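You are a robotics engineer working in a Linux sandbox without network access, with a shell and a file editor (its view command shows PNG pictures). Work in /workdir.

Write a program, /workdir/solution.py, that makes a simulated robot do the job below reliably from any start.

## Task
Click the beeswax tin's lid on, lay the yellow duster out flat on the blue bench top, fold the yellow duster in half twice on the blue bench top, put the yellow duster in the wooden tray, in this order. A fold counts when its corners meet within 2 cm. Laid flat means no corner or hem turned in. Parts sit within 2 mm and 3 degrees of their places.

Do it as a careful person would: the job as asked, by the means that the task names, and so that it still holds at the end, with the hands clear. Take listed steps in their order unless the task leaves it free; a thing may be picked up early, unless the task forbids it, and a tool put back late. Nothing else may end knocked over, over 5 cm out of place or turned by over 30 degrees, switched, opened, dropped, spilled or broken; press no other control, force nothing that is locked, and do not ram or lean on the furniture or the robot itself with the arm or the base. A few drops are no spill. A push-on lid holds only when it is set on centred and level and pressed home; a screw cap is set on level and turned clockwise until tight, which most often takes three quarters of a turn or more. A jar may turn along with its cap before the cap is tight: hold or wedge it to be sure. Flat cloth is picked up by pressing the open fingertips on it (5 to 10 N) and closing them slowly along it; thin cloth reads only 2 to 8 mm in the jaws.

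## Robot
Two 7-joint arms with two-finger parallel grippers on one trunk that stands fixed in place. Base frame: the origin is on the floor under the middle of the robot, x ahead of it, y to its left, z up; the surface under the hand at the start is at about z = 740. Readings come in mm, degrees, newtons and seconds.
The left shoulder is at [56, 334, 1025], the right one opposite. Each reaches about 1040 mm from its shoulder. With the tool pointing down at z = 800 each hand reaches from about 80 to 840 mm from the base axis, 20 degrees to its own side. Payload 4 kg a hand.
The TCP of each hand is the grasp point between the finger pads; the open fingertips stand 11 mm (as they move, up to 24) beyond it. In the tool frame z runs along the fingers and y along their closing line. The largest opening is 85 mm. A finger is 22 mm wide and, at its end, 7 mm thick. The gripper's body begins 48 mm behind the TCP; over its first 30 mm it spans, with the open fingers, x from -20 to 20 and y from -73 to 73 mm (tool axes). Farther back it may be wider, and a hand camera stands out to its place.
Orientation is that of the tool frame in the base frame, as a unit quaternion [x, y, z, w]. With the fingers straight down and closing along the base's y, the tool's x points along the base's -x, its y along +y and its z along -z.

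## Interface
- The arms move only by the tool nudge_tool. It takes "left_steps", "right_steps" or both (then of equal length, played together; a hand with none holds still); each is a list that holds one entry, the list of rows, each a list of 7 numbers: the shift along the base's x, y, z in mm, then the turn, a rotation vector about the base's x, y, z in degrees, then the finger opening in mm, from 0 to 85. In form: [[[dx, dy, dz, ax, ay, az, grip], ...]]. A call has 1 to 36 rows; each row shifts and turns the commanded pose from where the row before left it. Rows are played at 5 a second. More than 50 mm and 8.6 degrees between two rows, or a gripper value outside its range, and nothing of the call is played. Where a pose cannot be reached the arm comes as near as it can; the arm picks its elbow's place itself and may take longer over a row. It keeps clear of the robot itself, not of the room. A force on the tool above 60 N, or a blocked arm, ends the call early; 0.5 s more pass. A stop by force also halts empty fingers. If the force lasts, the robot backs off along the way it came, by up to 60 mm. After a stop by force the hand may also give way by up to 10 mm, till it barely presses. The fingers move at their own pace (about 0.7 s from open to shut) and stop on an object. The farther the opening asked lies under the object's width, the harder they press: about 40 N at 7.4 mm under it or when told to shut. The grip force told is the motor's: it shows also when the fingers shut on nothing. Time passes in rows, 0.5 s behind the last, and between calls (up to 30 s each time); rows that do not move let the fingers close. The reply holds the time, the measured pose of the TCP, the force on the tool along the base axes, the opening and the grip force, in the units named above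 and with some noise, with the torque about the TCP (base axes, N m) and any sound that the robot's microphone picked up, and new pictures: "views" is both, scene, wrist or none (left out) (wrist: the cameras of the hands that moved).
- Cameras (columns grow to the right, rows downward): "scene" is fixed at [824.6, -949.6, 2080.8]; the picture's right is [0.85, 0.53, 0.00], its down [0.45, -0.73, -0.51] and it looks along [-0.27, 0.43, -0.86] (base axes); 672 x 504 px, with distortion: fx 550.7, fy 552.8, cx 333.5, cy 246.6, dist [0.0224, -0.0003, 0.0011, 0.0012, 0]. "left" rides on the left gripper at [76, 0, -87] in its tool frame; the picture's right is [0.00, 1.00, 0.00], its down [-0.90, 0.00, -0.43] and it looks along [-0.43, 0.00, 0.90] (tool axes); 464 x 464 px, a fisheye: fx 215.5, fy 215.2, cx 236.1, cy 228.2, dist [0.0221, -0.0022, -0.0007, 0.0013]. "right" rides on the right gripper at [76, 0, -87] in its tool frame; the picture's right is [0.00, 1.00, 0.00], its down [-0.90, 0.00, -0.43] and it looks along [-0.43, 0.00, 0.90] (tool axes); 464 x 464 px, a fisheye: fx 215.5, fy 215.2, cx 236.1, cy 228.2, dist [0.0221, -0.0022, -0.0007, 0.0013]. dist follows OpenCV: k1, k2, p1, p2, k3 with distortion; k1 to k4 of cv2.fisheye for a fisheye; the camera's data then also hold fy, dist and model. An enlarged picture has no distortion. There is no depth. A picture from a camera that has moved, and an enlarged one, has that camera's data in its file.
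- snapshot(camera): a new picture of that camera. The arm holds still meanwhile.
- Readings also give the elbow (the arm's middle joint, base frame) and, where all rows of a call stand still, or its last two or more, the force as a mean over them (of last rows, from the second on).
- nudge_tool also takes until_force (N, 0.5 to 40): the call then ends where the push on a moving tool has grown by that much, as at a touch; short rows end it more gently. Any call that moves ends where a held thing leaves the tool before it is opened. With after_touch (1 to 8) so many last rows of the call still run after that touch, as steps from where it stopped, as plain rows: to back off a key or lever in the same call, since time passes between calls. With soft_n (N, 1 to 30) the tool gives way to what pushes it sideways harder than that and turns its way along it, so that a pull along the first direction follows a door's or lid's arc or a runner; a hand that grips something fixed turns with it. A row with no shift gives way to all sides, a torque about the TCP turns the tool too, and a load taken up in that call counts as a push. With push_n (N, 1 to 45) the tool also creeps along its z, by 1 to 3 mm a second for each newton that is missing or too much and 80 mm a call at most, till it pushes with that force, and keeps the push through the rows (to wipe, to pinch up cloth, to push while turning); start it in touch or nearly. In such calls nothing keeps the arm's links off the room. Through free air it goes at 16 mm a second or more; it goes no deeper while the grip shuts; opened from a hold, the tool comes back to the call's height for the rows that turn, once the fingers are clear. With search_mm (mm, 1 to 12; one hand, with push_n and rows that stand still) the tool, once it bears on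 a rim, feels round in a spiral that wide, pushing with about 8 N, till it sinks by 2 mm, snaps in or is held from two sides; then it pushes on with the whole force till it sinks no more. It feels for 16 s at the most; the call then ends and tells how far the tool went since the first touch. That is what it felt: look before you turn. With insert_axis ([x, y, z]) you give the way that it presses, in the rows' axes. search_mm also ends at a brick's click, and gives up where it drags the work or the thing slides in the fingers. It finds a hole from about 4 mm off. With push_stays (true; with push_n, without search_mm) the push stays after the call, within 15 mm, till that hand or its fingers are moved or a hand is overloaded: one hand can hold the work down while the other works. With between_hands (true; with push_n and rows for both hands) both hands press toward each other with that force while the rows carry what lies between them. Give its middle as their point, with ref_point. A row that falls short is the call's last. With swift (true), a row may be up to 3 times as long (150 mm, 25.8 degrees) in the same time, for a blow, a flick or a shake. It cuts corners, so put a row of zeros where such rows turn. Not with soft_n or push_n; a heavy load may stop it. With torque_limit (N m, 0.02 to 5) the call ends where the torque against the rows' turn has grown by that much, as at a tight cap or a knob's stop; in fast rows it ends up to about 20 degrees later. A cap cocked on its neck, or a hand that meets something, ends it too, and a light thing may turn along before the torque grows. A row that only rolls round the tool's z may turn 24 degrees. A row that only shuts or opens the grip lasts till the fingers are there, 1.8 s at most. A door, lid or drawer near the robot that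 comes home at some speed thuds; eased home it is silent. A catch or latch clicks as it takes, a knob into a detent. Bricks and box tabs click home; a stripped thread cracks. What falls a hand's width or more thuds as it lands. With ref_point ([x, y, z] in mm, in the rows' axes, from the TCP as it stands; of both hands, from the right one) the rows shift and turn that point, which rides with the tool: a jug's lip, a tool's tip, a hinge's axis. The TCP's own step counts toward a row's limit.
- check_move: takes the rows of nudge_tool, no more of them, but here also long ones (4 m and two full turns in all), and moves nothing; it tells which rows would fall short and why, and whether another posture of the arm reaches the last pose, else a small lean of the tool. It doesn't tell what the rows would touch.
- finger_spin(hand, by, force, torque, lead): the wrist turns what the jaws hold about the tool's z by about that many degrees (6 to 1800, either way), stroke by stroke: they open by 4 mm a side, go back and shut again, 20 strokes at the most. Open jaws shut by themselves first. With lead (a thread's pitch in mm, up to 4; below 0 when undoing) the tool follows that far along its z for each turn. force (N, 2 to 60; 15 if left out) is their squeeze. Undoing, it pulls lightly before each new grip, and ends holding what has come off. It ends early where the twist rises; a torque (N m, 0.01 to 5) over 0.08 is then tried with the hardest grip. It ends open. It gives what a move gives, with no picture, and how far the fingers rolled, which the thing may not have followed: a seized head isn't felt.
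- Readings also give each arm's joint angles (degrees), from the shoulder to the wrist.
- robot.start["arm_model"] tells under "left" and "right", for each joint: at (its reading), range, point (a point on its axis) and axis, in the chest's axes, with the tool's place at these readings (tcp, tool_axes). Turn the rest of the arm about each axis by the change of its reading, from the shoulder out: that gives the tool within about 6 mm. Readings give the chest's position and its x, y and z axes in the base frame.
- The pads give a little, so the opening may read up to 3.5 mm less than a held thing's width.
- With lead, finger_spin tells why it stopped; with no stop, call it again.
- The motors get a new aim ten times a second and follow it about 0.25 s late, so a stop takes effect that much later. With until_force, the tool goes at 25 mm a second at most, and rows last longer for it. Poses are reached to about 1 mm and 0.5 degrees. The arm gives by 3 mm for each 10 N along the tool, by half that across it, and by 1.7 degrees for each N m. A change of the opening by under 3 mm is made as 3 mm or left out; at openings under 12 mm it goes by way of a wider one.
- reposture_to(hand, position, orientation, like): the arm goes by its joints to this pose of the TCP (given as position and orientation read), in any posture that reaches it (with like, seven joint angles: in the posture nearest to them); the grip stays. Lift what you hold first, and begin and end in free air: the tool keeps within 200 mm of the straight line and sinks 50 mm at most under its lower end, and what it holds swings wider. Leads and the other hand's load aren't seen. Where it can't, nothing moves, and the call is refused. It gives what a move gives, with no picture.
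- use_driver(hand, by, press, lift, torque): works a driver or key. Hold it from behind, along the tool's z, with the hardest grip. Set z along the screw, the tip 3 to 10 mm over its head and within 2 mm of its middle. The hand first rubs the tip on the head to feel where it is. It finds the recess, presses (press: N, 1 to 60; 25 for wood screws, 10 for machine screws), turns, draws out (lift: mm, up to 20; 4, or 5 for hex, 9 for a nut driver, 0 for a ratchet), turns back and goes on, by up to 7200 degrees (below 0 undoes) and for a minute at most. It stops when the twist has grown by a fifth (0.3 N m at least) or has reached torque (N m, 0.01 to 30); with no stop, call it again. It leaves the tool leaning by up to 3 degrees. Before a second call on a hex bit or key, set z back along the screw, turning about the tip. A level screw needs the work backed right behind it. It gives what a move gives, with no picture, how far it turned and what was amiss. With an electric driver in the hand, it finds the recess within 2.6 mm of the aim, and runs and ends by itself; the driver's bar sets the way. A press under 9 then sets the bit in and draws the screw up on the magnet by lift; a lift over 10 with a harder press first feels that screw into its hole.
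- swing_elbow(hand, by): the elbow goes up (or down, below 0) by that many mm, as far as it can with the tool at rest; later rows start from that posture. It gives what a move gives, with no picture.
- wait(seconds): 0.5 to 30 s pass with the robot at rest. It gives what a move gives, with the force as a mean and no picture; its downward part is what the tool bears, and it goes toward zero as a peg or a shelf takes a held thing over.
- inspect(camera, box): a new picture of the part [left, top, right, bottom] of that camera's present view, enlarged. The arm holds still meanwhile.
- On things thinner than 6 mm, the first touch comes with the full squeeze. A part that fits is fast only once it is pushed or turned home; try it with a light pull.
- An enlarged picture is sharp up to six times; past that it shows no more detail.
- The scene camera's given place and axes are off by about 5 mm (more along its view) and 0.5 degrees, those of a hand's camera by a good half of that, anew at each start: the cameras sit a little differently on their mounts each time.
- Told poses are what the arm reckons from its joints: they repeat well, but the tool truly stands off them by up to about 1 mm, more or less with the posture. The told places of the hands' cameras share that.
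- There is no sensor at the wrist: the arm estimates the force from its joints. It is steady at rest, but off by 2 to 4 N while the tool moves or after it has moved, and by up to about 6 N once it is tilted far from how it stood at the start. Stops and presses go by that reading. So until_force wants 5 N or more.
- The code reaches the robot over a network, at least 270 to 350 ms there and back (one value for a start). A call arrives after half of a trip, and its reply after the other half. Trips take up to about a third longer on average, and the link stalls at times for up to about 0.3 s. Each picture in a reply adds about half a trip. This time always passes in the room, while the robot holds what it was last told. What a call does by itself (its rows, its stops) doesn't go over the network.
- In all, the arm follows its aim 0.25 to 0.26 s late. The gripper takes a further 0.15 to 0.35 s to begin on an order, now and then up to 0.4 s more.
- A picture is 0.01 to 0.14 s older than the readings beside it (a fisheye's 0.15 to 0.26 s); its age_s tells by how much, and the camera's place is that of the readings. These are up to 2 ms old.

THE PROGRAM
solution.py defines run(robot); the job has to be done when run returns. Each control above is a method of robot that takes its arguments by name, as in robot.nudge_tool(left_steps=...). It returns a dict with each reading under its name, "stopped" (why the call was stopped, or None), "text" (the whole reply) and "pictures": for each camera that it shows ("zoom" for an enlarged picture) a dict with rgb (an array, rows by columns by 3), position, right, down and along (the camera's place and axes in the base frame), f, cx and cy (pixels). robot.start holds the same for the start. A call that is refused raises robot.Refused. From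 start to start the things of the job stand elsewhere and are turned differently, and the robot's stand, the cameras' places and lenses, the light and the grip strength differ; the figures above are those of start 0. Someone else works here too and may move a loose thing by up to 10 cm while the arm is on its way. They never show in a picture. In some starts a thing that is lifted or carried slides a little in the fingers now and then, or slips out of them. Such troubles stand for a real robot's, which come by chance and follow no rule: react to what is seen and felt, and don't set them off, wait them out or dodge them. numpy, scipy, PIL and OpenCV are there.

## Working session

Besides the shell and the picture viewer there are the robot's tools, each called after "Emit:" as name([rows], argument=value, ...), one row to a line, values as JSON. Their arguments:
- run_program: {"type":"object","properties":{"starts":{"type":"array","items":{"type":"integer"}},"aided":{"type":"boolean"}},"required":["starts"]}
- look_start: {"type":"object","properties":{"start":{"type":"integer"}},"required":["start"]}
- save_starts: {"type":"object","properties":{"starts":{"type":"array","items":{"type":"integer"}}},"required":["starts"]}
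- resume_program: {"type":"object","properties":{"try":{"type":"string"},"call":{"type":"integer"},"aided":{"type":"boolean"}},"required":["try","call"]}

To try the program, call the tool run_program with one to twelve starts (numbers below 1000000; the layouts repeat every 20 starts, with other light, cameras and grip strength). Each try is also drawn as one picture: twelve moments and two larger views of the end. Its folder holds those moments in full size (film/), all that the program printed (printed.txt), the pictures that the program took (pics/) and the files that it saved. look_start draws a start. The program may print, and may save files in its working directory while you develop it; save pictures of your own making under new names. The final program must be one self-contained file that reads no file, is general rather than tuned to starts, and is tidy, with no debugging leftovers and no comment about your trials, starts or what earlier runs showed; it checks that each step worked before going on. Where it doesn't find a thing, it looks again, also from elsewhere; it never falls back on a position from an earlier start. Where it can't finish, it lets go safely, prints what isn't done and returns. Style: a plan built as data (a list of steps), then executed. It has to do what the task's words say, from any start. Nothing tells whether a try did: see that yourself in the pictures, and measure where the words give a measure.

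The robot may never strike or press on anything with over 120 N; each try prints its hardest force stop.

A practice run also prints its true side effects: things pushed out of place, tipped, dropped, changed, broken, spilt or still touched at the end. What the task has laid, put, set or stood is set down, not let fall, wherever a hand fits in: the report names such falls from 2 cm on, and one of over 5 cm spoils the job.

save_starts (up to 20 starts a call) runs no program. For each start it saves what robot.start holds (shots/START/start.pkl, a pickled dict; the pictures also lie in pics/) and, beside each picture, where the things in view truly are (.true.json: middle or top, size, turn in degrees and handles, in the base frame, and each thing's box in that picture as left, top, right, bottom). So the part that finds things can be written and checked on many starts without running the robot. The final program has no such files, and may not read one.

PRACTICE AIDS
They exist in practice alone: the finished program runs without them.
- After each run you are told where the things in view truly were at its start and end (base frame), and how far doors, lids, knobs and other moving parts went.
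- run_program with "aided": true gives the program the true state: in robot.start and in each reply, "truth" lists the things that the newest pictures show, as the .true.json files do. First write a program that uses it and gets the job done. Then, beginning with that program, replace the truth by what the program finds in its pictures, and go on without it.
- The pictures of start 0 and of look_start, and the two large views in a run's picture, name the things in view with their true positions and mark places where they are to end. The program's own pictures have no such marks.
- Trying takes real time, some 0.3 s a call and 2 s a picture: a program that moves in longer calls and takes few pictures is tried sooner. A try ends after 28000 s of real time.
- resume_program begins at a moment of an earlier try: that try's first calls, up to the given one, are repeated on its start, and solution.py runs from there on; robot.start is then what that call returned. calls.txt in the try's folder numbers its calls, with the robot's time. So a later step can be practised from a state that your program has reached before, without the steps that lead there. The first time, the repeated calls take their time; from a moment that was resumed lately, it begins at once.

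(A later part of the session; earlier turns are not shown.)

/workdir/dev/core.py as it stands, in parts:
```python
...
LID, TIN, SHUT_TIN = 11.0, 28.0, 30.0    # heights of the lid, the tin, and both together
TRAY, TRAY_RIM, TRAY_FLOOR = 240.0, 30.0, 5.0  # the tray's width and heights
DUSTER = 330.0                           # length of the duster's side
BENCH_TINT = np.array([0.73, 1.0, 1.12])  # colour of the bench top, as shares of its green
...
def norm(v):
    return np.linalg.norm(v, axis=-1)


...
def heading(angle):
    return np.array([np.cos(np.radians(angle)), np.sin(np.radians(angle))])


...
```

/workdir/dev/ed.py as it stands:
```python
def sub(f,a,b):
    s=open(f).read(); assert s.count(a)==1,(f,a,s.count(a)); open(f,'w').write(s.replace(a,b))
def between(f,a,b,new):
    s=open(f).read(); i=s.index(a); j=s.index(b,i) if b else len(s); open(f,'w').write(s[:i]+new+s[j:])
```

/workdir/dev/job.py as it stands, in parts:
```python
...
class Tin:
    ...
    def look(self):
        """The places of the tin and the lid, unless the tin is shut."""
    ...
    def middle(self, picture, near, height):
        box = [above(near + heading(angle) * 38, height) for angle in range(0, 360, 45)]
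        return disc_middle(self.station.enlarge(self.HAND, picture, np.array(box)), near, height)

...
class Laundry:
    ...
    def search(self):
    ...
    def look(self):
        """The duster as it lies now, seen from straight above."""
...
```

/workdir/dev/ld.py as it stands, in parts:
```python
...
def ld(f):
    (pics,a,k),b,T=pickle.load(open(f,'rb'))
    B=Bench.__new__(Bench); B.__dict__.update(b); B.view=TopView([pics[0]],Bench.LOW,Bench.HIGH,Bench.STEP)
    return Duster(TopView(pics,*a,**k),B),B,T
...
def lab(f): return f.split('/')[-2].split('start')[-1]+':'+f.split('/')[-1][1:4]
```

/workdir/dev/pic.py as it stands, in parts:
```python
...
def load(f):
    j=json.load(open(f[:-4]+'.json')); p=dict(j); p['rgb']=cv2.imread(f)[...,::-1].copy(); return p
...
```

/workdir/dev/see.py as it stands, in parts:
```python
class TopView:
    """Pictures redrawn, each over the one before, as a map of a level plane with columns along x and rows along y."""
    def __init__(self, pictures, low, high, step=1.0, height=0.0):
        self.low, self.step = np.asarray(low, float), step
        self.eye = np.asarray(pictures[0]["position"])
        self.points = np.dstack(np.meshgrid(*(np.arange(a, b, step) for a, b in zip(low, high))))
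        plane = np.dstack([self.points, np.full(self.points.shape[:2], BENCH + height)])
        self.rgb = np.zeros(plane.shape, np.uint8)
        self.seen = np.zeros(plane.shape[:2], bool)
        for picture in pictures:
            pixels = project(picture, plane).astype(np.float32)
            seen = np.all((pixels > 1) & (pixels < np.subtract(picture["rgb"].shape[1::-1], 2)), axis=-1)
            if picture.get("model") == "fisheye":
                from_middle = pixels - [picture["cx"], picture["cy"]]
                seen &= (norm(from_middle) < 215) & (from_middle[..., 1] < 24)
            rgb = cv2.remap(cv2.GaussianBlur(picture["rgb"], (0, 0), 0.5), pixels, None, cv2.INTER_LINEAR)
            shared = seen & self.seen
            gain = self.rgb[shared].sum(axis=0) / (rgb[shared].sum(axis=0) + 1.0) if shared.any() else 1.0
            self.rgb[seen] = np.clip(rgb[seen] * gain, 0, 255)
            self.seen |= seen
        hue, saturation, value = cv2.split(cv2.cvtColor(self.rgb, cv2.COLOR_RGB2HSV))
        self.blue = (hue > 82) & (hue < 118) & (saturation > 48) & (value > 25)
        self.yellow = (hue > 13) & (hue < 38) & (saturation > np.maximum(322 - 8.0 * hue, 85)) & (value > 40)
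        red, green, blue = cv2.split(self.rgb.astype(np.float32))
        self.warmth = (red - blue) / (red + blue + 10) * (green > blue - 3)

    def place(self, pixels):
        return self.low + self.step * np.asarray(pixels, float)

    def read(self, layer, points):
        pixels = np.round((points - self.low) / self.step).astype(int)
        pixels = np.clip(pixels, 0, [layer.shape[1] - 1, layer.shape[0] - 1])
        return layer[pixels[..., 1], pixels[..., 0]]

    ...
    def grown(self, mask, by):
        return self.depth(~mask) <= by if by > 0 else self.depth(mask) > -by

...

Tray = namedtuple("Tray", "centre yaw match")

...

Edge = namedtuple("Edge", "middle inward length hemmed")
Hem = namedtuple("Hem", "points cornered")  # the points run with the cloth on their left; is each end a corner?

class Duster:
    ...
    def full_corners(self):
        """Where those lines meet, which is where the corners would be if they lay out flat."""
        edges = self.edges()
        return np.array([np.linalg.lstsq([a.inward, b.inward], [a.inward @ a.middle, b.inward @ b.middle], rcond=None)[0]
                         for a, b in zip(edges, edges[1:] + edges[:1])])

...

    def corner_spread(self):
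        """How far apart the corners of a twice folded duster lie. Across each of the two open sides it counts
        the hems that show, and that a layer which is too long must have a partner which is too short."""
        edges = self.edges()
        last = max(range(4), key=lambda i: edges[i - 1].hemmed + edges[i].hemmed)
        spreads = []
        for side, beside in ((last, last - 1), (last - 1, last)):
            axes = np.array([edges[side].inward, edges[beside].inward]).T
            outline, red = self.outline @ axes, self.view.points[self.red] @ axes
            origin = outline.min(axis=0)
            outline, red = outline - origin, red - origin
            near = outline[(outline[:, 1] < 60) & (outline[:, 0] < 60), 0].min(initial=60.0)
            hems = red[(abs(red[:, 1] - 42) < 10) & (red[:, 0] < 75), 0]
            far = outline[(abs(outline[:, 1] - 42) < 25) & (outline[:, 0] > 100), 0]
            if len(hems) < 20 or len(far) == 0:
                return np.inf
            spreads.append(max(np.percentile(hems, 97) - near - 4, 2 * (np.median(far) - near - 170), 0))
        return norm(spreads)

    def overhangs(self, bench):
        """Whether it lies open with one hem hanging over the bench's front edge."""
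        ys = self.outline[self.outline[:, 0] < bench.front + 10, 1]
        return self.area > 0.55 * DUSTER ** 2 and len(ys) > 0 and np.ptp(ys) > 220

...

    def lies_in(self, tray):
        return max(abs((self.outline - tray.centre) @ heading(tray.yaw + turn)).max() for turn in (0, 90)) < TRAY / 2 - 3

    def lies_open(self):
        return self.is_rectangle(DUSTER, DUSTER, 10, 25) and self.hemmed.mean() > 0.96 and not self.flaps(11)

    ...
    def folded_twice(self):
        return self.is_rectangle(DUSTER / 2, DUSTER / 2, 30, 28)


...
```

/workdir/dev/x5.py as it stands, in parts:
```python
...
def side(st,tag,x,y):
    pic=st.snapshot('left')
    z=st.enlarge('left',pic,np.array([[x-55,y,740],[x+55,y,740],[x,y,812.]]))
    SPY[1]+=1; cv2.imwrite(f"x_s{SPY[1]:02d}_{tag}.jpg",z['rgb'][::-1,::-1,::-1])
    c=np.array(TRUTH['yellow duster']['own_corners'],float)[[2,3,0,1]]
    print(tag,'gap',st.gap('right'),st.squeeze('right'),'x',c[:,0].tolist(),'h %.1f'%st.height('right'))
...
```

View /workdir/dev/s.png

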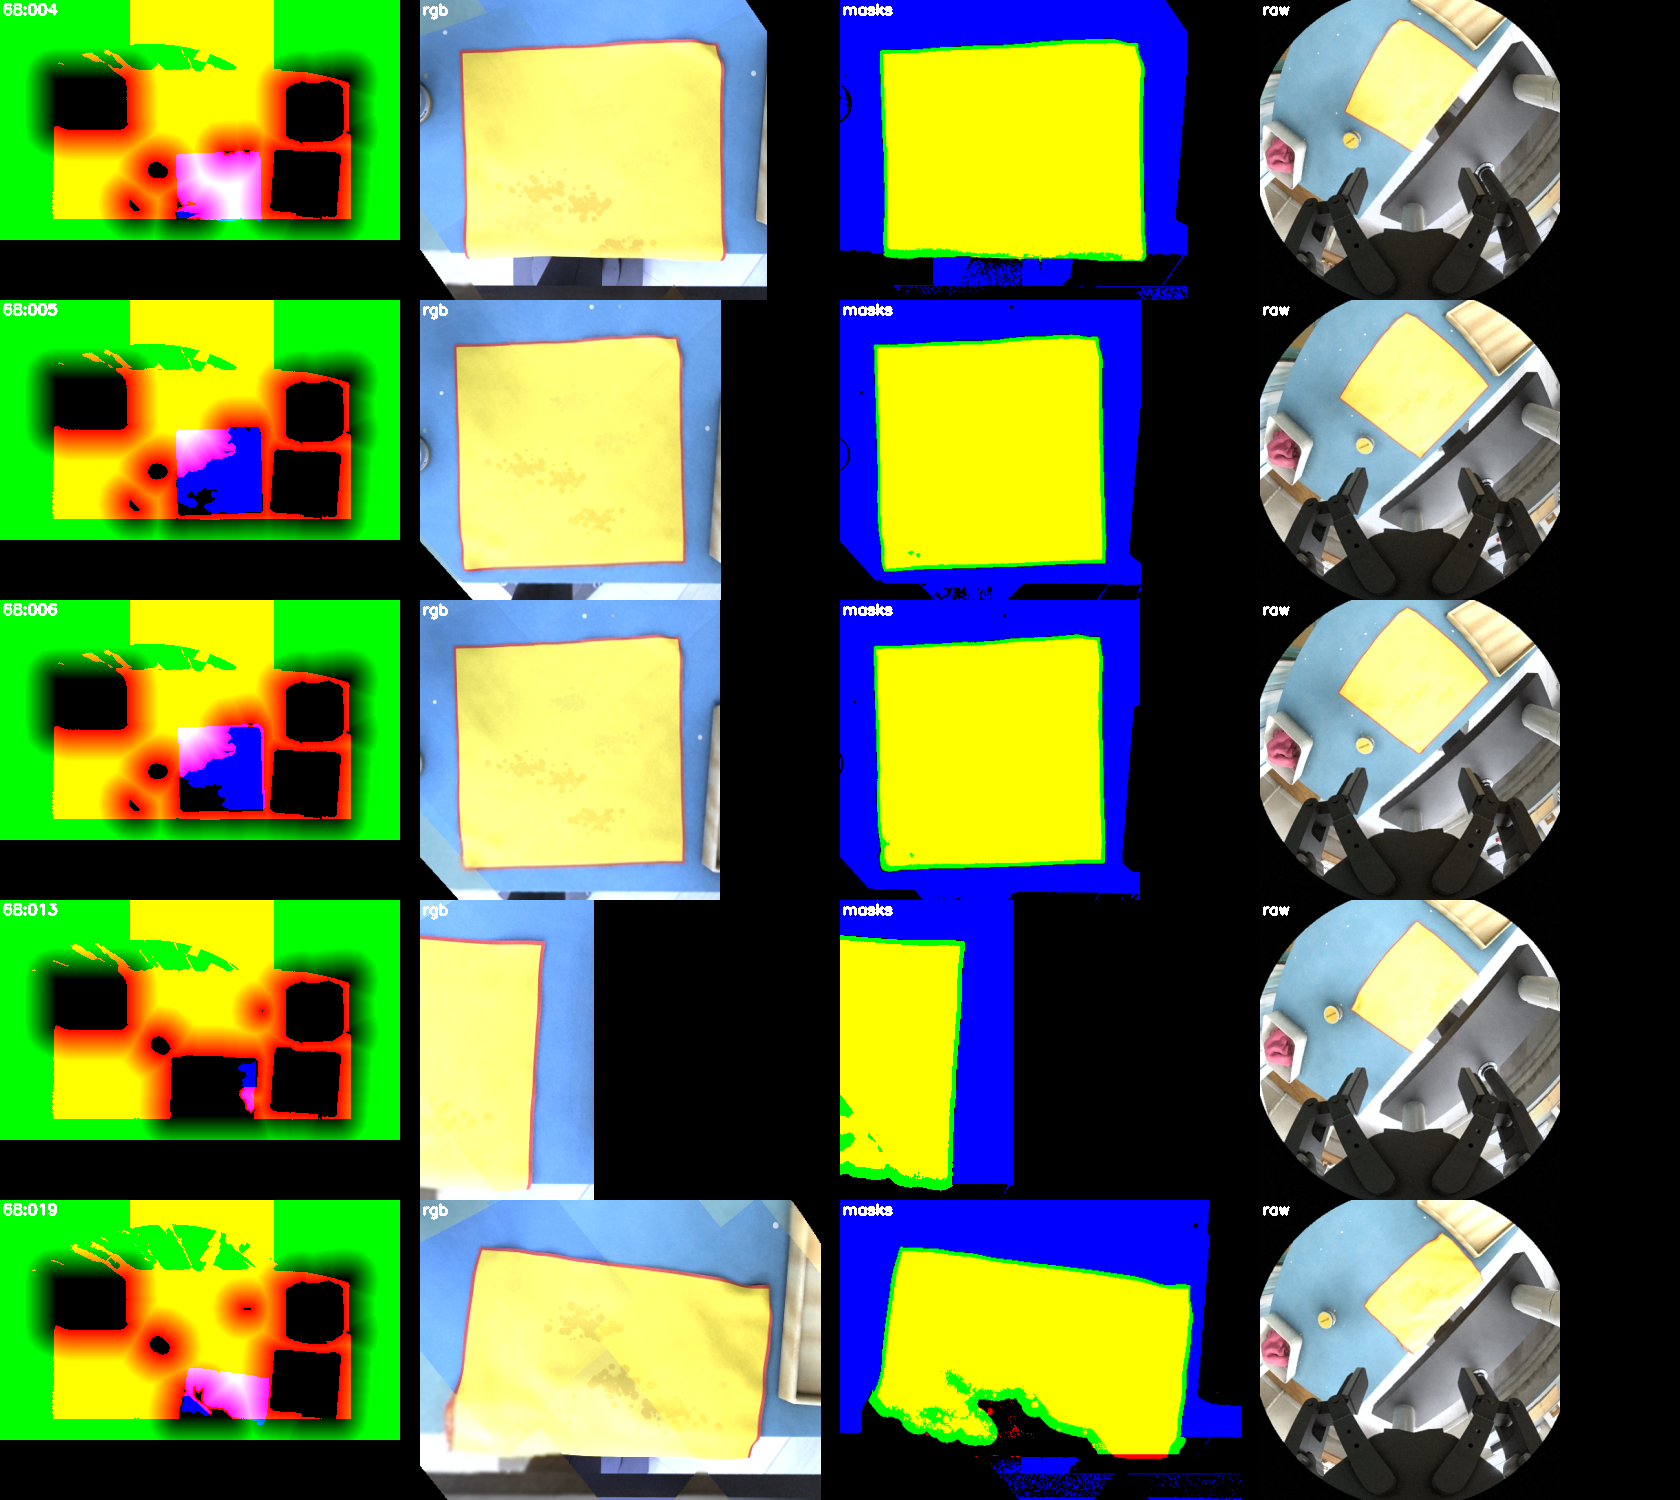

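```bash
cd /workdir/dev; cat > t37.py <<'E'
from ld import *
import collections
R=collections.defaultdict(lambda:[[],[]])
for d in sorted(glob.glob('/workdir/runs/04[5-7]_start*')):
  fs=sorted(glob.glob(d+'/x*look.pkl'))
  for f in fs[2::2]:
    (pics,a,k),b,T=pickle.load(open(f,'rb'))
    t=T['yellow duster']; c=np.array(t['own_corners'],float)
    v=TopView([pics[0]],(200,-700),(950,450),3.0); h,s,val=cv2.split(cv2.cvtColor(v.rgb,cv2.COLOR_RGB2HSV))
    if t['lies_open']>0.74 and t['top_z']<770:
        m=np.zeros(h.shape,np.uint8); cv2.fillConvexPoly(m,cv2.convexHull(np.round((c[:,:2]-v.low)/3).astype(np.int32)),1); m=v.grown(m>0,-25)&v.seen&(v.points[...,0]>b['front']+15)&(h<40)&(h>24)
        if m.sum()>100: R[d[-11:]][0].append(np.percentile(s[m],1))
    tr=T.get('duster tray')
    if tr and norm(c[:,:2].mean(0)-tr['top'][:2])>300:
        m=(abs(v.points-tr['top'][:2]).max(axis=-1)<105)&v.seen&(h>=27)&(h<40)&(val>240)
        if m.sum()>30: R[d[-11:]][1].append(np.percentile(s[m],99))
for k,(a,b) in R.items(): print(k,'cloth min sat',min(a,default=-1),'wood(clipped) max sat',max(b,default=-1))
E
python3 t37.py
```

```text
045_start40 cloth min sat 138.0 wood(clipped) max sat -1
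045_start41 cloth min sat 124.0 wood(clipped) max sat -1
045_start42 cloth min sat 134.0 wood(clipped) max sat -1
045_start43 cloth min sat 159.0 wood(clipped) max sat -1
045_start44 cloth min sat 133.0 wood(clipped) max sat -1
045_start45 cloth min sat 153.0 wood(clipped) max sat -1
045_start46 cloth min sat 138.0 wood(clipped) max sat -1
045_start47 cloth min sat 135.0 wood(clipped) max sat -1
045_start49 cloth min sat 151.0 wood(clipped) max sat -1
045_start50 cloth min sat 155.0 wood(clipped) max sat -1
045_start51 cloth min sat 160.0 wood(clipped) max sat -1
046_start52 cloth min sat 119.0 wood(clipped) max sat -1
046_start53 cloth min sat 148.0 wood(clipped) max sat -1
046_start54 cloth min sat 149.0 wood(clipped) max sat -1
046_start55 cloth min sat 147.0 wood(clipped) max sat -1
046_start56 cloth min sat 125.0 wood(clipped) max sat -1
046_start57 cloth min sat 110.0 wood(clipped) max sat -1
046_start58 cloth min sat 138.0 wood(clipped) max sat -1
046_start59 cloth min sat 107.0 wood(clipped) max sat -1
046_start61 cloth min sat 112.0 wood(clipped) max sat -1
046_start62 cloth min sat 130.0 wood(clipped) max sat -1
046_start63 cloth min sat 110.0 wood(clipped) max sat -1
047_start64 cloth min sat 69.0 wood(clipped) max sat 52.0
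047_start65 cloth min sat 85.0 wood(clipped) max sat 61.829999999999984
047_start66 cloth min sat 117.0 wood(clipped) max sat -1
047_start67 cloth min sat 127.0 wood(clipped) max sat -1
047_start68 cloth min sat 54.0 wood(clipped) max sat 70.0
047_start69 cloth min sat 116.0 wood(clipped) max sat 57.0
047_start70 cloth min sat 85.0 wood(clipped) max sat 60.3
047_start71 cloth min sat 117.0 wood(clipped) max sat -1
047_start72 cloth min sat 122.0 wood(clipped) max sat 64.0
047_start73 cloth min sat 132.0 wood(clipped) max sat -1
047_start74 cloth min sat 129.0 wood(clipped) max sat -1
047_start75 cloth min sat 152.0 wood(clipped) max sat -1
```

```bash
cd /workdir/dev; grep -h "BENCH" ../runs/047_start*/log.txt | cut -c1-130; cat > t38.py <<'E'
from ld import *
import re
# hue/sat tables of cloth and wood with the blue boost undone where green is clipped
for s in (64,65,68,69,70,72):
  d=f'/workdir/runs/047_start{s}'; g=re.search(r"'left': array\(\[(.*?)\]",open(d+'/log.txt').read())[1]; g=np.array(g.split(','),float)
  C=[];W=[]
  for f in sorted(glob.glob(d+'/x*look.pkl')):
    (pics,a,k),b,T=pickle.load(open(f,'rb')); p=dict(pics[0]); rgb=p['rgb'].astype(float); rgb[...,2]/=np.where(rgb[...,1]>=254,g[1],1); p['rgb']=rgb.astype(np.uint8)
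    t=T['yellow duster']; c=np.array(t['own_corners'],float)
    v=TopView([p],(200,-700),(950,450),3.0); hsv=cv2.cvtColor(v.rgb,cv2.COLOR_RGB2HSV); h=hsv[...,0]
    if t['lies_open']>0.74 and t['top_z']<770:
        m=np.zeros(h.shape,np.uint8); cv2.fillConvexPoly(m,cv2.convexHull(np.round((c[:,:2]-v.low)/3).astype(np.int32)),1); m=v.grown(m>0,-25)&v.seen&(v.points[...,0]>b['front']+15); C.append(hsv[m])
    tr=T.get('duster tray')
    if tr and norm(c[:,:2].mean(0)-tr['top'][:2])>300: W.append(hsv[(abs(v.points-tr['top'][:2]).max(axis=-1)<105)&v.seen])
  C,W=np.vstack(C),np.vstack(W); print(s,g)
  for h in range(22,33):
    c,w=C[C[:,0]==h,1],W[W[:,0]==h,1]
    print('   hue',h,'thr',max(322-8*h,85),'cloth',len(c),np.percentile(c,[0.5,5,50]) if len(c)>20 else '','wood',len(w),np.percentile(w,[50,95,99.5]) if len(w)>20 else '')
E
python3 t38.py
```

```text
   BENCH 230.0 [-656.  544.] {'left': array([1. , 1. , 1.1]), 'right': array([1. , 1.1, 1.1])} {'name': 'blue bench top', 'top': [
   BENCH 330.0 [-548.  636.] {'left': array([1. , 1.1, 1.1]), 'right': array([1. , 1.1, 1.2])} {'name': 'blue bench top', 'top': [
   BENCH 378.0 [-600.  588.] {'left': array([1.1, 1. , 1. ]), 'right': array([1. , 1. , 1.1])} {'name': 'blue bench top', 'top': [
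   BENCH 330.0 [-592.  588.] {'left': array([1., 1., 1.]), 'right': array([1., 1., 1.])} {'name': 'blue bench top', 'top': [628.0,
   BENCH 234.0 [-604.  584.] {'left': array([1. , 1.1, 1.1]), 'right': array([1., 1., 1.])} {'name': 'blue bench top', 'top': [528
   BENCH 330.0 [-756.  436.] {'left': array([1. , 1. , 1.1]), 'right': array([1., 1., 1.])} {'name': 'blue bench top', 'top': [628
   BENCH 282.0 [-652.  540.] {'left': array([1. , 1. , 1.1]), 'right': array([1., 1., 1.])} {'name': 'blue bench top', 'top': [578
   BENCH 234.0 [-700.  480.] {'left': array([1., 1., 1.]), 'right': array([1., 1., 1.])} {'name': 'blue bench top', 'top': [528.0,
   BENCH 330.0 [-652.  536.] {'left': array([1., 1., 1.]), 'right': array([1., 1., 1.])} {'name': 'blue bench top', 'top': [628.0,
   BENCH 426.0 [-592.  588.] {'left': array([1. , 1. , 1.1]), 'right': array([1. , 1.1, 1.1])} {'name': 'blue bench top', 'top': [
   BENCH 378.0 [-656.  532.] {'left': array([1.1, 1. , 0.9]), 'right': array([1., 1., 1.])} {'name': 'blue bench top', 'top': [678
   BENCH 378.0 [-712.  484.] {'left': array([1., 1., 1.]), 'right': array([1., 1., 1.])} {'name': 'blue bench top', 'top': [678.0,
64 [1. 1. 1.]
   hue 22 thr 146 cloth 0  wood 3905 [66. 73. 79.]
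   hue 23 thr 138 cloth 41 [173. 176. 181.] wood 2445 [60. 67. 73.]
   hue 24 thr 130 cloth 140 [162. 167. 175.] wood 1475 [55. 62. 69.]
   hue 25 thr 122 cloth 408 [143. 151. 162.] wood 844 [50. 59. 64.]
   hue 26 thr 114 cloth 1149 [134. 137. 149.] wood 588 [48. 56. 59.]
   hue 27 thr 106 cloth 1627 [125. 128. 137.] wood 321 [46. 53. 56.]
   hue 28 thr 98 cloth 2111 [116. 119. 127.] wood 206 [44. 51. 52.]
   hue 29 thr 90 cloth 3315 [106. 109. 117.] wood 279 [42. 47. 50.]
   hue 30 thr 85 cloth 5356 [ 67.  80. 104.] wood 349 [37. 42. 44.]
   hue 31 thr 85 cloth 2411 [75. 87. 98.] wood 108 [37. 42. 45.]
   hue 32 thr 85 cloth 405 [85. 89. 95.] wood 23 [37. 40. 40.]
65 [1. 1. 1.]
   hue 22 thr 146 cloth 15  wood 7648 [73. 82. 86.]
   hue 23 thr 138 cloth 28 [130. 131. 139.] wood 5679 [69. 76. 81.]
   hue 24 thr 130 cloth 23 [133. 134. 167.] wood 3472 [65. 72. 77.]
   hue 25 thr 122 cloth 371 [137. 151. 166.] wood 2265 [60. 67. 73.]
   hue 26 thr 114 cloth 1717 [142. 146. 156.] wood 1551 [57. 67. 71.]
   hue 27 thr 106 cloth 2303 [133. 137. 146.] wood 1183 [54. 66. 70.]
   hue 28 thr 98 cloth 3517 [124. 128. 136.] wood 823 [55. 66. 69.]
   hue 29 thr 90 cloth 4742 [117. 120. 128.] wood 772 [59. 68. 70.]
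   hue 30 thr 85 cloth 38440 [102. 107. 121.] wood 3449 [61. 68. 71.]
   hue 31 thr 85 cloth 4345 [103. 104. 111.] wood 390 [56. 64. 70.]
   hue 32 thr 85 cloth 1666 [ 98. 100. 104.] wood 0 
68 [1. 1. 1.]
   hue 22 thr 146 cloth 1  wood 3381 [70. 80. 86.]
   hue 23 thr 138 cloth 73 [176. 179. 184.] wood 2692 [66. 78. 82.]
   hue 24 thr 130 cloth 159 [170. 172. 178.] wood 1955 [63. 76. 81.]
   hue 25 thr 122 cloth 240 [165. 169. 176.] wood 1584 [61. 73. 77.]
   hue 26 thr 114 cloth 186 [150. 154. 170.] wood 1336 [60. 70. 74.]
   hue 27 thr 106 cloth 382 [138. 142. 154.] wood 1186 [59. 69. 72.]
   hue 28 thr 98 cloth 946 [124. 133. 146.] wood 1210 [59. 67. 73.]
   hue 29 thr 90 cloth 1289 [116. 121. 139.] wood 1351 [61. 69. 74.]
   hue 30 thr 85 cloth 42490 [ 74.  85. 110.] wood 9299 [58. 71. 76.]
   hue 31 thr 85 cloth 7007 [ 76.  86. 106.] wood 3232 [50. 68. 75.]
   hue 32 thr 85 cloth 37 [70. 73. 90.] wood 341 [39. 65. 75.]
69 [1. 1. 1.]
   hue 22 thr 146 cloth 3  wood 944 [71. 79. 85.]
   hue 23 thr 138 cloth 712 [170. 173. 176.] wood 519 [67. 73. 76.]
   hue 24 thr 130 cloth 9269 [161. 167. 172.] wood 323 [63. 68. 74.]
   hue 25 thr 122 cloth 20869 [154. 159. 168.] wood 182 [60. 64. 68.]
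   hue 26 thr 114 cloth 18781 [146. 150. 159.] wood 132 [58. 61. 66.]
   hue 27 thr 106 cloth 16431 [138. 141. 151.] wood 87 [55. 57. 60.]
   hue 28 thr 98 cloth 11986 [132. 137. 148.] wood 104 [53. 55. 56.]
   hue 29 thr 90 cloth 7695 [129. 134. 147.] wood 114 [51. 53. 57.]
   hue 30 thr 85 cloth 23732 [112. 120. 135.] wood 133 [49. 51. 53.]
   hue 31 thr 85 cloth 92 [113. 115. 132.] wood 6 
   hue 32 thr 85 cloth 0  wood 4 
70 [1. 1. 1.]
   hue 22 thr 146 cloth 11  wood 3109 [70. 78. 82.]
   hue 23 thr 138 cloth 53 [173. 175. 180.] wood 2380 [66. 72. 76.]
   hue 24 thr 130 cloth 357 [159. 168. 176.] wood 1237 [62. 67. 71.]
   hue 25 thr 122 cloth 801 [147. 151. 163.] wood 681 [57. 64. 66.]
   hue 26 thr 114 cloth 2395 [139. 143. 152.] wood 425 [53. 62. 63.]
   hue 27 thr 106 cloth 4487 [131. 135. 143.] wood 278 [53. 58. 62.]
   hue 28 thr 98 cloth 5695 [124. 128. 135.] wood 202 [51. 56. 59.]
   hue 29 thr 90 cloth 7236 [115. 118. 126.] wood 234 [48. 54. 56.]
   hue 30 thr 85 cloth 25814 [ 85.  94. 116.] wood 322 [43. 49. 54.]
   hue 31 thr 85 cloth 7425 [ 88.  96. 108.] wood 137 [44. 49. 53.]
   hue 32 thr 85 cloth 918 [ 94.  98. 103.] wood 30 [39. 47. 51.]
72 [1. 1. 1.]
   hue 22 thr 146 cloth 0  wood 564 [73. 79. 84.]
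   hue 23 thr 138 cloth 30 [175. 175. 177.] wood 398 [71. 75. 79.]
   hue 24 thr 130 cloth 227 [161. 163. 173.] wood 267 [68. 72. 76.]
   hue 25 thr 122 cloth 783 [153. 157. 168.] wood 220 [66. 68. 71.]
   hue 26 thr 114 cloth 1539 [149. 151. 159.] wood 125 [64. 66. 67.]
   hue 27 thr 106 cloth 4006 [143. 145. 150.] wood 130 [61. 64. 64.]
   hue 28 thr 98 cloth 4163 [135. 138. 149.] wood 105 [60. 61. 62.]
   hue 29 thr 90 cloth 4723 [130. 132. 148.] wood 82 [57. 58. 59.]
   hue 30 thr 85 cloth 15639 [113. 121. 137.] wood 106 [52. 55. 56.]
   hue 31 thr 85 cloth 59 [114. 115. 121.] wood 15 
   hue 32 thr 85 cloth 0  wood 0 
```

```bash
cd /workdir/dev; mkdir -p old10; cp core.py see.py plan.py job.py dbg.py old10/; cat ed.py; cat > p1.py <<'E'
from ed import *
sub('core.py','''TRAY, TRAY_RIM, TRAY_FLOOR = 240.0, 30.0, 5.0  # the tray's width and heights
''','''TRAY = np.array([235.0, 245.0])          # the tray's size across and along the bench
TRAY_RIM, TRAY_FLOOR, TRAY_WALL = 30.0, 5.0, 6.0  # its heights, and the thickness of its walls
''')
sub('see.py','np.maximum(322 - 8.0 * hue, 85)','np.maximum(318 - 8.0 * hue, 76)')
between('see.py','Tray = namedtuple("Tray"','Edge = namedtuple(','''class Tray(namedtuple("Tray", "centre yaw match")):
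    def axes(self):
        return np.array([heading(self.yaw), heading(self.yaw + 90)])

    def beyond(self, points):
        """How far points lie outside the tray's outer edge."""
        return (abs((points - self.centre) @ self.axes().T) - TRAY / 2).max(axis=-1)

    def wall(self, way):
        """The wall that lies nearest to a direction: the way square to it, and how far it is from the middle."""
        index = np.argmax(abs(self.axes() @ way))
        return self.axes()[index] * np.sign(self.axes()[index] @ way), TRAY[index] / 2 - TRAY_WALL


def find_tray(picture, around):
    """The rectangle that best has wood just inside its edge and blue bench just outside."""
    view = TopView([picture], around - 300, around + 300, 3.0, TRAY_RIM)
    contrast = (view.seen & (view.warmth > 0.03)).astype(np.float32) - (view.seen & view.blue)
    offsets = np.dstack(np.meshgrid(*[np.arange(-62, 63) * view.step] * 2))
    trays = []
    for yaw in range(-44, 46, 2):
        beyond = Tray(0.0, yaw, 0.0).beyond(offsets)
        rim = -np.clip(beyond / view.step, -1, 1) * (abs(beyond) < 12)
        match = cv2.filter2D(contrast, -1, rim / abs(rim).sum(), borderType=cv2.BORDER_CONSTANT)
        peak = np.maximum(match - match.max() + 0.06, 0) * (norm(view.points - view.points[match == match.max()][0]) < 12)
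        trays.append(Tray(view.place(ndimage.center_of_mass(peak)[::-1]), yaw, match.max()))
    return max(trays, key=lambda tray: tray.match)


''')
sub('see.py','''Hem = namedtuple("Hem", "points cornered")''','''OpenSide = namedtuple("OpenSide", "point inward short excess")
Hem = namedtuple("Hem", "points cornered")''')
between('see.py','    def corner_spread(self):','    def overhangs(self','''    def open_sides(self):
        """The two sides of a twice folded duster where its hems lie, each measured near the corner that they share:
        by how much the top layer falls short of the longest, and by how much that exceeds half the duster."""
        edges = self.edges()
        index = max(range(4), key=lambda i: edges[i - 1].hemmed + edges[i].hemmed)
        corner, steps = self.full_corners()[index - 1], np.arange(-20.0, 230.0)
        sides = []
        for inward, along in itertools.permutations([edges[index - 1].inward, edges[index].inward]):
            lines = corner + np.arange(22, 57, 2)[:, None, None] * along + steps[:, None] * inward
            cloth, hems = self.view.read(self.mask, lines), self.view.read(self.red, lines) & (steps < 60)
            near = np.percentile(steps[cloth.argmax(axis=1)], 20)
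            far, hem = (np.median(steps[::-1][layer[:, ::-1].argmax(axis=1)]) for layer in (cloth, hems))
            sides.append(OpenSide(corner + along * 39 + inward * near, inward, hem - near - 3, far - near - DUSTER / 2))
        return sides

    def corner_spread(self):
        """How far apart its four corners lie. A layer that is too long has a partner, perhaps hidden, that is too short."""
        return norm([max(side.short, 1.5 * (side.excess - 3), 0) for side in self.open_sides()])

''')
between('see.py','    def lies_in(self, tray):','    def lies_open(self):','')
E
python3 p1.py; ./mk.sh core.py see.py plan.py job.py; cat > t39.py <<'E'
from ld import *
import os
rows=[]
for f in sorted(glob.glob('/workdir/runs/04[4-7]_start*/x*look.pkl')+glob.glob('/workdir/runs/05*_start*/x*look.pkl')):
    _,_,T=pickle.load(open(f,'rb')); t=T['yellow duster']; c=np.array(t['own_corners'],float); d=max(norm(a-b) for a in c for b in c)
    if d<48:
        D,B,T=ld(f); S=D.open_sides(); tray=c[:,2].min()>744.5
        S=sorted(S,key=lambda s:-abs(s.inward[int(tray)]))
        rows.append((bool(tray),d,f.split('/')[-2][:3]+' '+lab(f),[(s.short,s.excess) for s in S],D.folded_twice(),[np.ptp(c[:,:2]@s.inward) for s in S]))
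pickle.dump(rows,open('t39.pk','wb'))
for r in sorted(rows): print('tray ' if r[0] else 'bench',r[2],'true %.0f'%r[1],np.round(r[5]),np.round(r[3]).astype(int).tolist(),int(r[4]),'seen %.0f'%norm([max(a,1.5*(b-3),0) for a,b in r[3]]))
E
python3 t39.py
```

```text
def sub(f,a,b):
    s=open(f).read(); assert s.count(a)==1,(f,a,s.count(a)); open(f,'w').write(s.replace(a,b))
def between(f,a,b,new):
    s=open(f).read(); i=s.index(a); j=s.index(b,i) if b else len(s); open(f,'w').write(s[:i]+new+s[j:])
bench 044 28:008 true 10 [7. 6.] [[4, 9], [1, 9]] 1 seen 12
bench 046 57:008 true 11 [10.  5.] [[1, 8], [0, 7]] 1 seen 10
bench 045 46:007 true 11 [10.  5.] [[1, 4], [1, 7]] 1 seen 6
bench 046 52:012 true 13 [12.  7.] [[6, 7], [1, 7]] 1 seen 8
bench 044 38:008 true 13 [11.  6.] [[2, 8], [4, 8]] 1 seen 11
bench 044 30:007 true 15 [13.  6.] [[1, 6], [2, 8]] 1 seen 9
bench 046 58:008 true 16 [13.  9.] [[5, 1], [2, 3]] 1 seen 5
bench 047 71:020 true 16 [15.  5.] [[12, 3], [2, 4]] 1 seen 12
bench 047 70:017 true 16 [16.  5.] [[5, 6], [1, 10]] 1 seen 12
bench 044 33:010 true 16 [14.  4.] [[1, 3], [2, 5]] 1 seen 3
bench 047 72:009 true 18 [11.  6.] [[2, -6], [0, 4]] 1 seen 2
bench 045 41:007 true 18 [14. 13.] [[5, 9], [1, 7]] 1 seen 11
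bench 045 43:013 true 18 [14. 13.] [[12, 8], [5, 9]] 1 seen 15
bench 046 62:011 true 19 [16. 12.] [[2, 6], [0, 10]] 1 seen 12
bench 047 69:008 true 19 [18.  7.] [[8, 12], [1, 8]] 1 seen 15
bench 044 24:009 true 20 [12. 16.] [[7, 5], [1, 16]] 1 seen 21
bench 047 74:018 true 20 [17.  9.] [[12, 5], [0, 6]] 1 seen 13
bench 045 44:011 true 21 [21.  5.] [[7, 6], [2, 6]] 1 seen 8
bench 045 50:007 true 21 [13. 18.] [[12, 8], [1, 20]] 1 seen 28
bench 046 56:011 true 23 [15. 19.] [[14, 13], [1, 17]] 1 seen 26
bench 046 61:009 true 23 [22.  9.] [[0, 6], [7, 12]] 1 seen 14
bench 044 35:010 true 24 [19. 15.] [[0, 7], [7, 13]] 1 seen 16
bench 046 56:010 true 24 [14. 20.] [[13, 12], [2, 18]] 1 seen 26
bench 044 30:014 true 27 [22. 19.] [[20, 21], [4, 8]] 1 seen 28
bench 045 45:009 true 27 [18. 24.] [[6, 8], [1, 20]] 1 seen 27
bench 047 66:017 true 28 [26. 12.] [[2, 8], [6, 11]] 1 seen 14
bench 044 34:007 true 28 [20. 21.] [[16, 15], [2, 21]] 1 seen 32
bench 046 56:009 true 29 [16. 24.] [[15, 11], [1, 20]] 1 seen 29
bench 044 31:012 true 29 [29.  7.] [[11, 16], [3, 8]] 1 seen 21
bench 046 54:013 true 30 [25. 21.] [[13, 21], [0, 4]] 1 seen 27
bench 046 54:015 true 30 [25. 20.] [[13, 20], [1, 4]] 1 seen 26
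bench 045 42:008 true 30 [26. 25.] [[13, 17], [1, 16]] 1 seen 29
bench 046 54:014 true 30 [26. 21.] [[13, 21], [2, 5]] 1 seen 27
bench 046 63:011 true 33 [30. 19.] [[12, 14], [8, 11]] 1 seen 20
bench 045 49:010 true 34 [ 4. 33.] [[3, 8], [0, 31]] 1 seen 43
bench 047 73:010 true 34 [28. 20.] [[7, 12], [6, 11]] 1 seen 18
bench 046 63:013 true 35 [30. 22.] [[13, 16], [7, 9]] 1 seen 21
bench 046 63:012 true 36 [31. 22.] [[12, 14], [7, 9]] 1 seen 19
bench 047 69:009 true 39 [36. 36.] [[1, 10], [112, 18]] 1 seen 113
bench 047 67:018 true 43 [17. 41.] [[7, 6], [32, 14]] 0 seen 33
bench 046 54:007 true 44 [34. 31.] [[22, 28], [2, 14]] 1 seen 41
bench 044 27:009 true 45 [35. 32.] [[23, 27], [5, 11]] 1 seen 37
bench 044 26:009 true 47 [42. 28.] [[28, 22], [8, 7]] 1 seen 30
tray  045 50:008 true 8 [4. 5.] [[2, 4], [5, 12]] 1 seen 14
tray  047 71:021 true 11 [11.  5.] [[12, -2], [6, 8]] 1 seen 14
tray  046 58:010 true 12 [7. 7.] [[5, 4], [2, 7]] 1 seen 7
tray  046 58:012 true 12 [7. 6.] [[6, 2], [6, 10]] 1 seen 12
tray  046 58:013 true 12 [7. 6.] [[6, 2], [2, 6]] 1 seen 8
tray  046 58:011 true 13 [7. 6.] [[5, 3], [3, 8]] 1 seen 9
tray  046 58:009 true 13 [7. 6.] [[5, -2], [2, 6]] 1 seen 7
tray  046 61:012 true 14 [ 8. 10.] [[1, 4], [6, 11]] 1 seen 12
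tray  046 61:013 true 14 [ 8. 10.] [[2, 4], [6, 11]] 1 seen 12
tray  046 61:010 true 14 [ 9. 10.] [[2, 3], [6, 12]] 1 seen 13
tray  046 61:014 true 14 [ 8. 11.] [[1, 5], [7, 11]] 1 seen 12
tray  046 61:011 true 15 [ 9. 11.] [[0, 4], [6, 11]] 1 seen 12
tray  045 44:012 true 15 [15. 10.] [[12, 3], [7, 8]] 1 seen 14
tray  046 62:013 true 16 [ 3. 16.] [[0, 2], [1, 16]] 1 seen 20
tray  046 62:014 true 16 [ 3. 16.] [[0, 1], [1, 17]] 1 seen 21
tray  046 62:015 true 16 [ 4. 16.] [[2, 1], [1, 17]] 1 seen 20
tray  046 57:009 true 16 [16.  5.] [[14, 8], [2, 10]] 1 seen 18
tray  046 57:010 true 16 [16.  4.] [[14, 9], [1, 8]] 1 seen 16
tray  046 57:011 true 16 [16.  5.] [[14, 9], [2, 10]] 1 seen 18
tray  046 57:013 true 16 [16.  5.] [[13, 7], [2, 8]] 1 seen 15
tray  046 62:016 true 16 [ 4. 16.] [[2, 1], [1, 17]] 1 seen 21
tray  044 33:011 true 17 [16.  4.] [[12, 11], [2, 9]] 1 seen 15
tray  046 62:012 true 17 [ 3. 16.] [[1, -8], [0, 16]] 1 seen 19
tray  046 57:012 true 17 [16.  5.] [[14, 6], [2, 10]] 1 seen 17
tray  047 66:018 true 19 [17.  9.] [[6, 6], [5, 12]] 1 seen 15
tray  052 41:003 true 20 [ 3. 19.] [[8, 4], [2, 18]] 1 seen 23
tray  050 41:001 true 21 [17. 16.] [[16, 8], [2, 16]] 1 seen 26
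tray  050 41:002 true 21 [17. 16.] [[15, 6], [1, 16]] 1 seen 25
tray  050 41:003 true 21 [17. 16.] [[14, 7], [1, 16]] 1 seen 24
tray  052 41:001 true 21 [19. 13.] [[17, 6], [1, 18]] 1 seen 28
tray  046 56:014 true 21 [16. 14.] [[17, 7], [3, 23]] 1 seen 34
tray  046 56:016 true 21 [15. 16.] [[18, 8], [6, 26]] 1 seen 39
tray  047 72:010 true 21 [14.  5.] [[14, -1], [4, 12]] 1 seen 20
tray  046 56:015 true 22 [16. 14.] [[17, 4], [2, 22]] 1 seen 33
tray  050 41:004 true 22 [14. 17.] [[12, 7], [1, 28]] 1 seen 39
tray  051 41:004 true 22 [14. 16.] [[16, 7], [6, 28]] 1 seen 41
tray  047 70:018 true 22 [20.  3.] [[20, 11], [2, 8]] 1 seen 21
tray  046 56:013 true 23 [16. 13.] [[17, 8], [5, 24]] 1 seen 36
tray  046 52:013 true 23 [21. 12.] [[18, 7], [1, 14]] 1 seen 24
tray  046 56:012 true 23 [16. 17.] [[17, 4], [7, 28]] 1 seen 41
tray  046 52:014 true 23 [21. 12.] [[17, 7], [0, 14]] 1 seen 24
tray  051 41:002 true 23 [15. 17.] [[17, 9], [2, 20]] 1 seen 31
tray  046 52:016 true 24 [21. 12.] [[18, 5], [1, 15]] 1 seen 25
tray  045 41:008 true 24 [19. 17.] [[16, 9], [0, 21]] 1 seen 31
tray  046 52:017 true 24 [22. 12.] [[18, 7], [1, 13]] 1 seen 23
tray  046 52:015 true 24 [22. 13.] [[18, 8], [2, 16]] 1 seen 27
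tray  051 41:003 true 25 [19. 19.] [[17, 11], [4, 24]] 1 seen 36
tray  051 41:001 true 25 [21. 18.] [[19, 8], [2, 19]] 1 seen 31
tray  044 30:008 true 27 [21. 20.] [[14, 4], [1, 11]] 1 seen 18
tray  045 45:010 true 28 [15. 24.] [[7, 2], [1, 28]] 1 seen 38
tray  052 41:002 true 31 [ 8. 27.] [[13, 7], [1, 20]] 1 seen 29
tray  045 46:008 true 31 [28.  4.] [[38, 18], [5, 10]] 1 seen 39
tray  044 38:009 true 33 [25. 22.] [[28, 17], [19, 4]] 1 seen 34
tray  047 74:019 true 33 [32.  5.] [[26, 0], [4, 6]] 1 seen 26
tray  046 63:018 true 36 [20. 31.] [[23, 18], [24, 18]] 1 seen 33
tray  045 43:014 true 37 [36. 17.] [[26, 26], [15, 15]] 1 seen 39
tray  046 63:017 true 38 [21. 32.] [[24, 17], [24, 18]] 1 seen 33
tray  046 63:016 true 38 [21. 33.] [[24, 18], [24, 18]] 1 seen 34
tray  044 35:011 true 38 [32. 24.] [[25, 10], [4, 16]] 1 seen 31
tray  044 30:015 true 39 [36. 22.] [[42, 28], [14, 4]] 1 seen 44
tray  046 63:015 true 40 [21. 34.] [[24, 18], [26, 18]] 1 seen 35
tray  046 54:020 true 46 [37. 27.] [[26, 17], [4, 13]] 1 seen 30
tray  046 54:016 true 46 [39. 25.] [[26, 2], [3, 11]] 1 seen 29
tray  046 54:017 true 47 [39. 27.] [[26, 17], [3, 12]] 1 seen 29
tray  046 54:018 true 47 [38. 27.] [[26, 17], [4, 14]] 1 seen 30
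tray  046 54:019 true 47 [39. 28.] [[28, 18], [4, 14]] 1 seen 32
```

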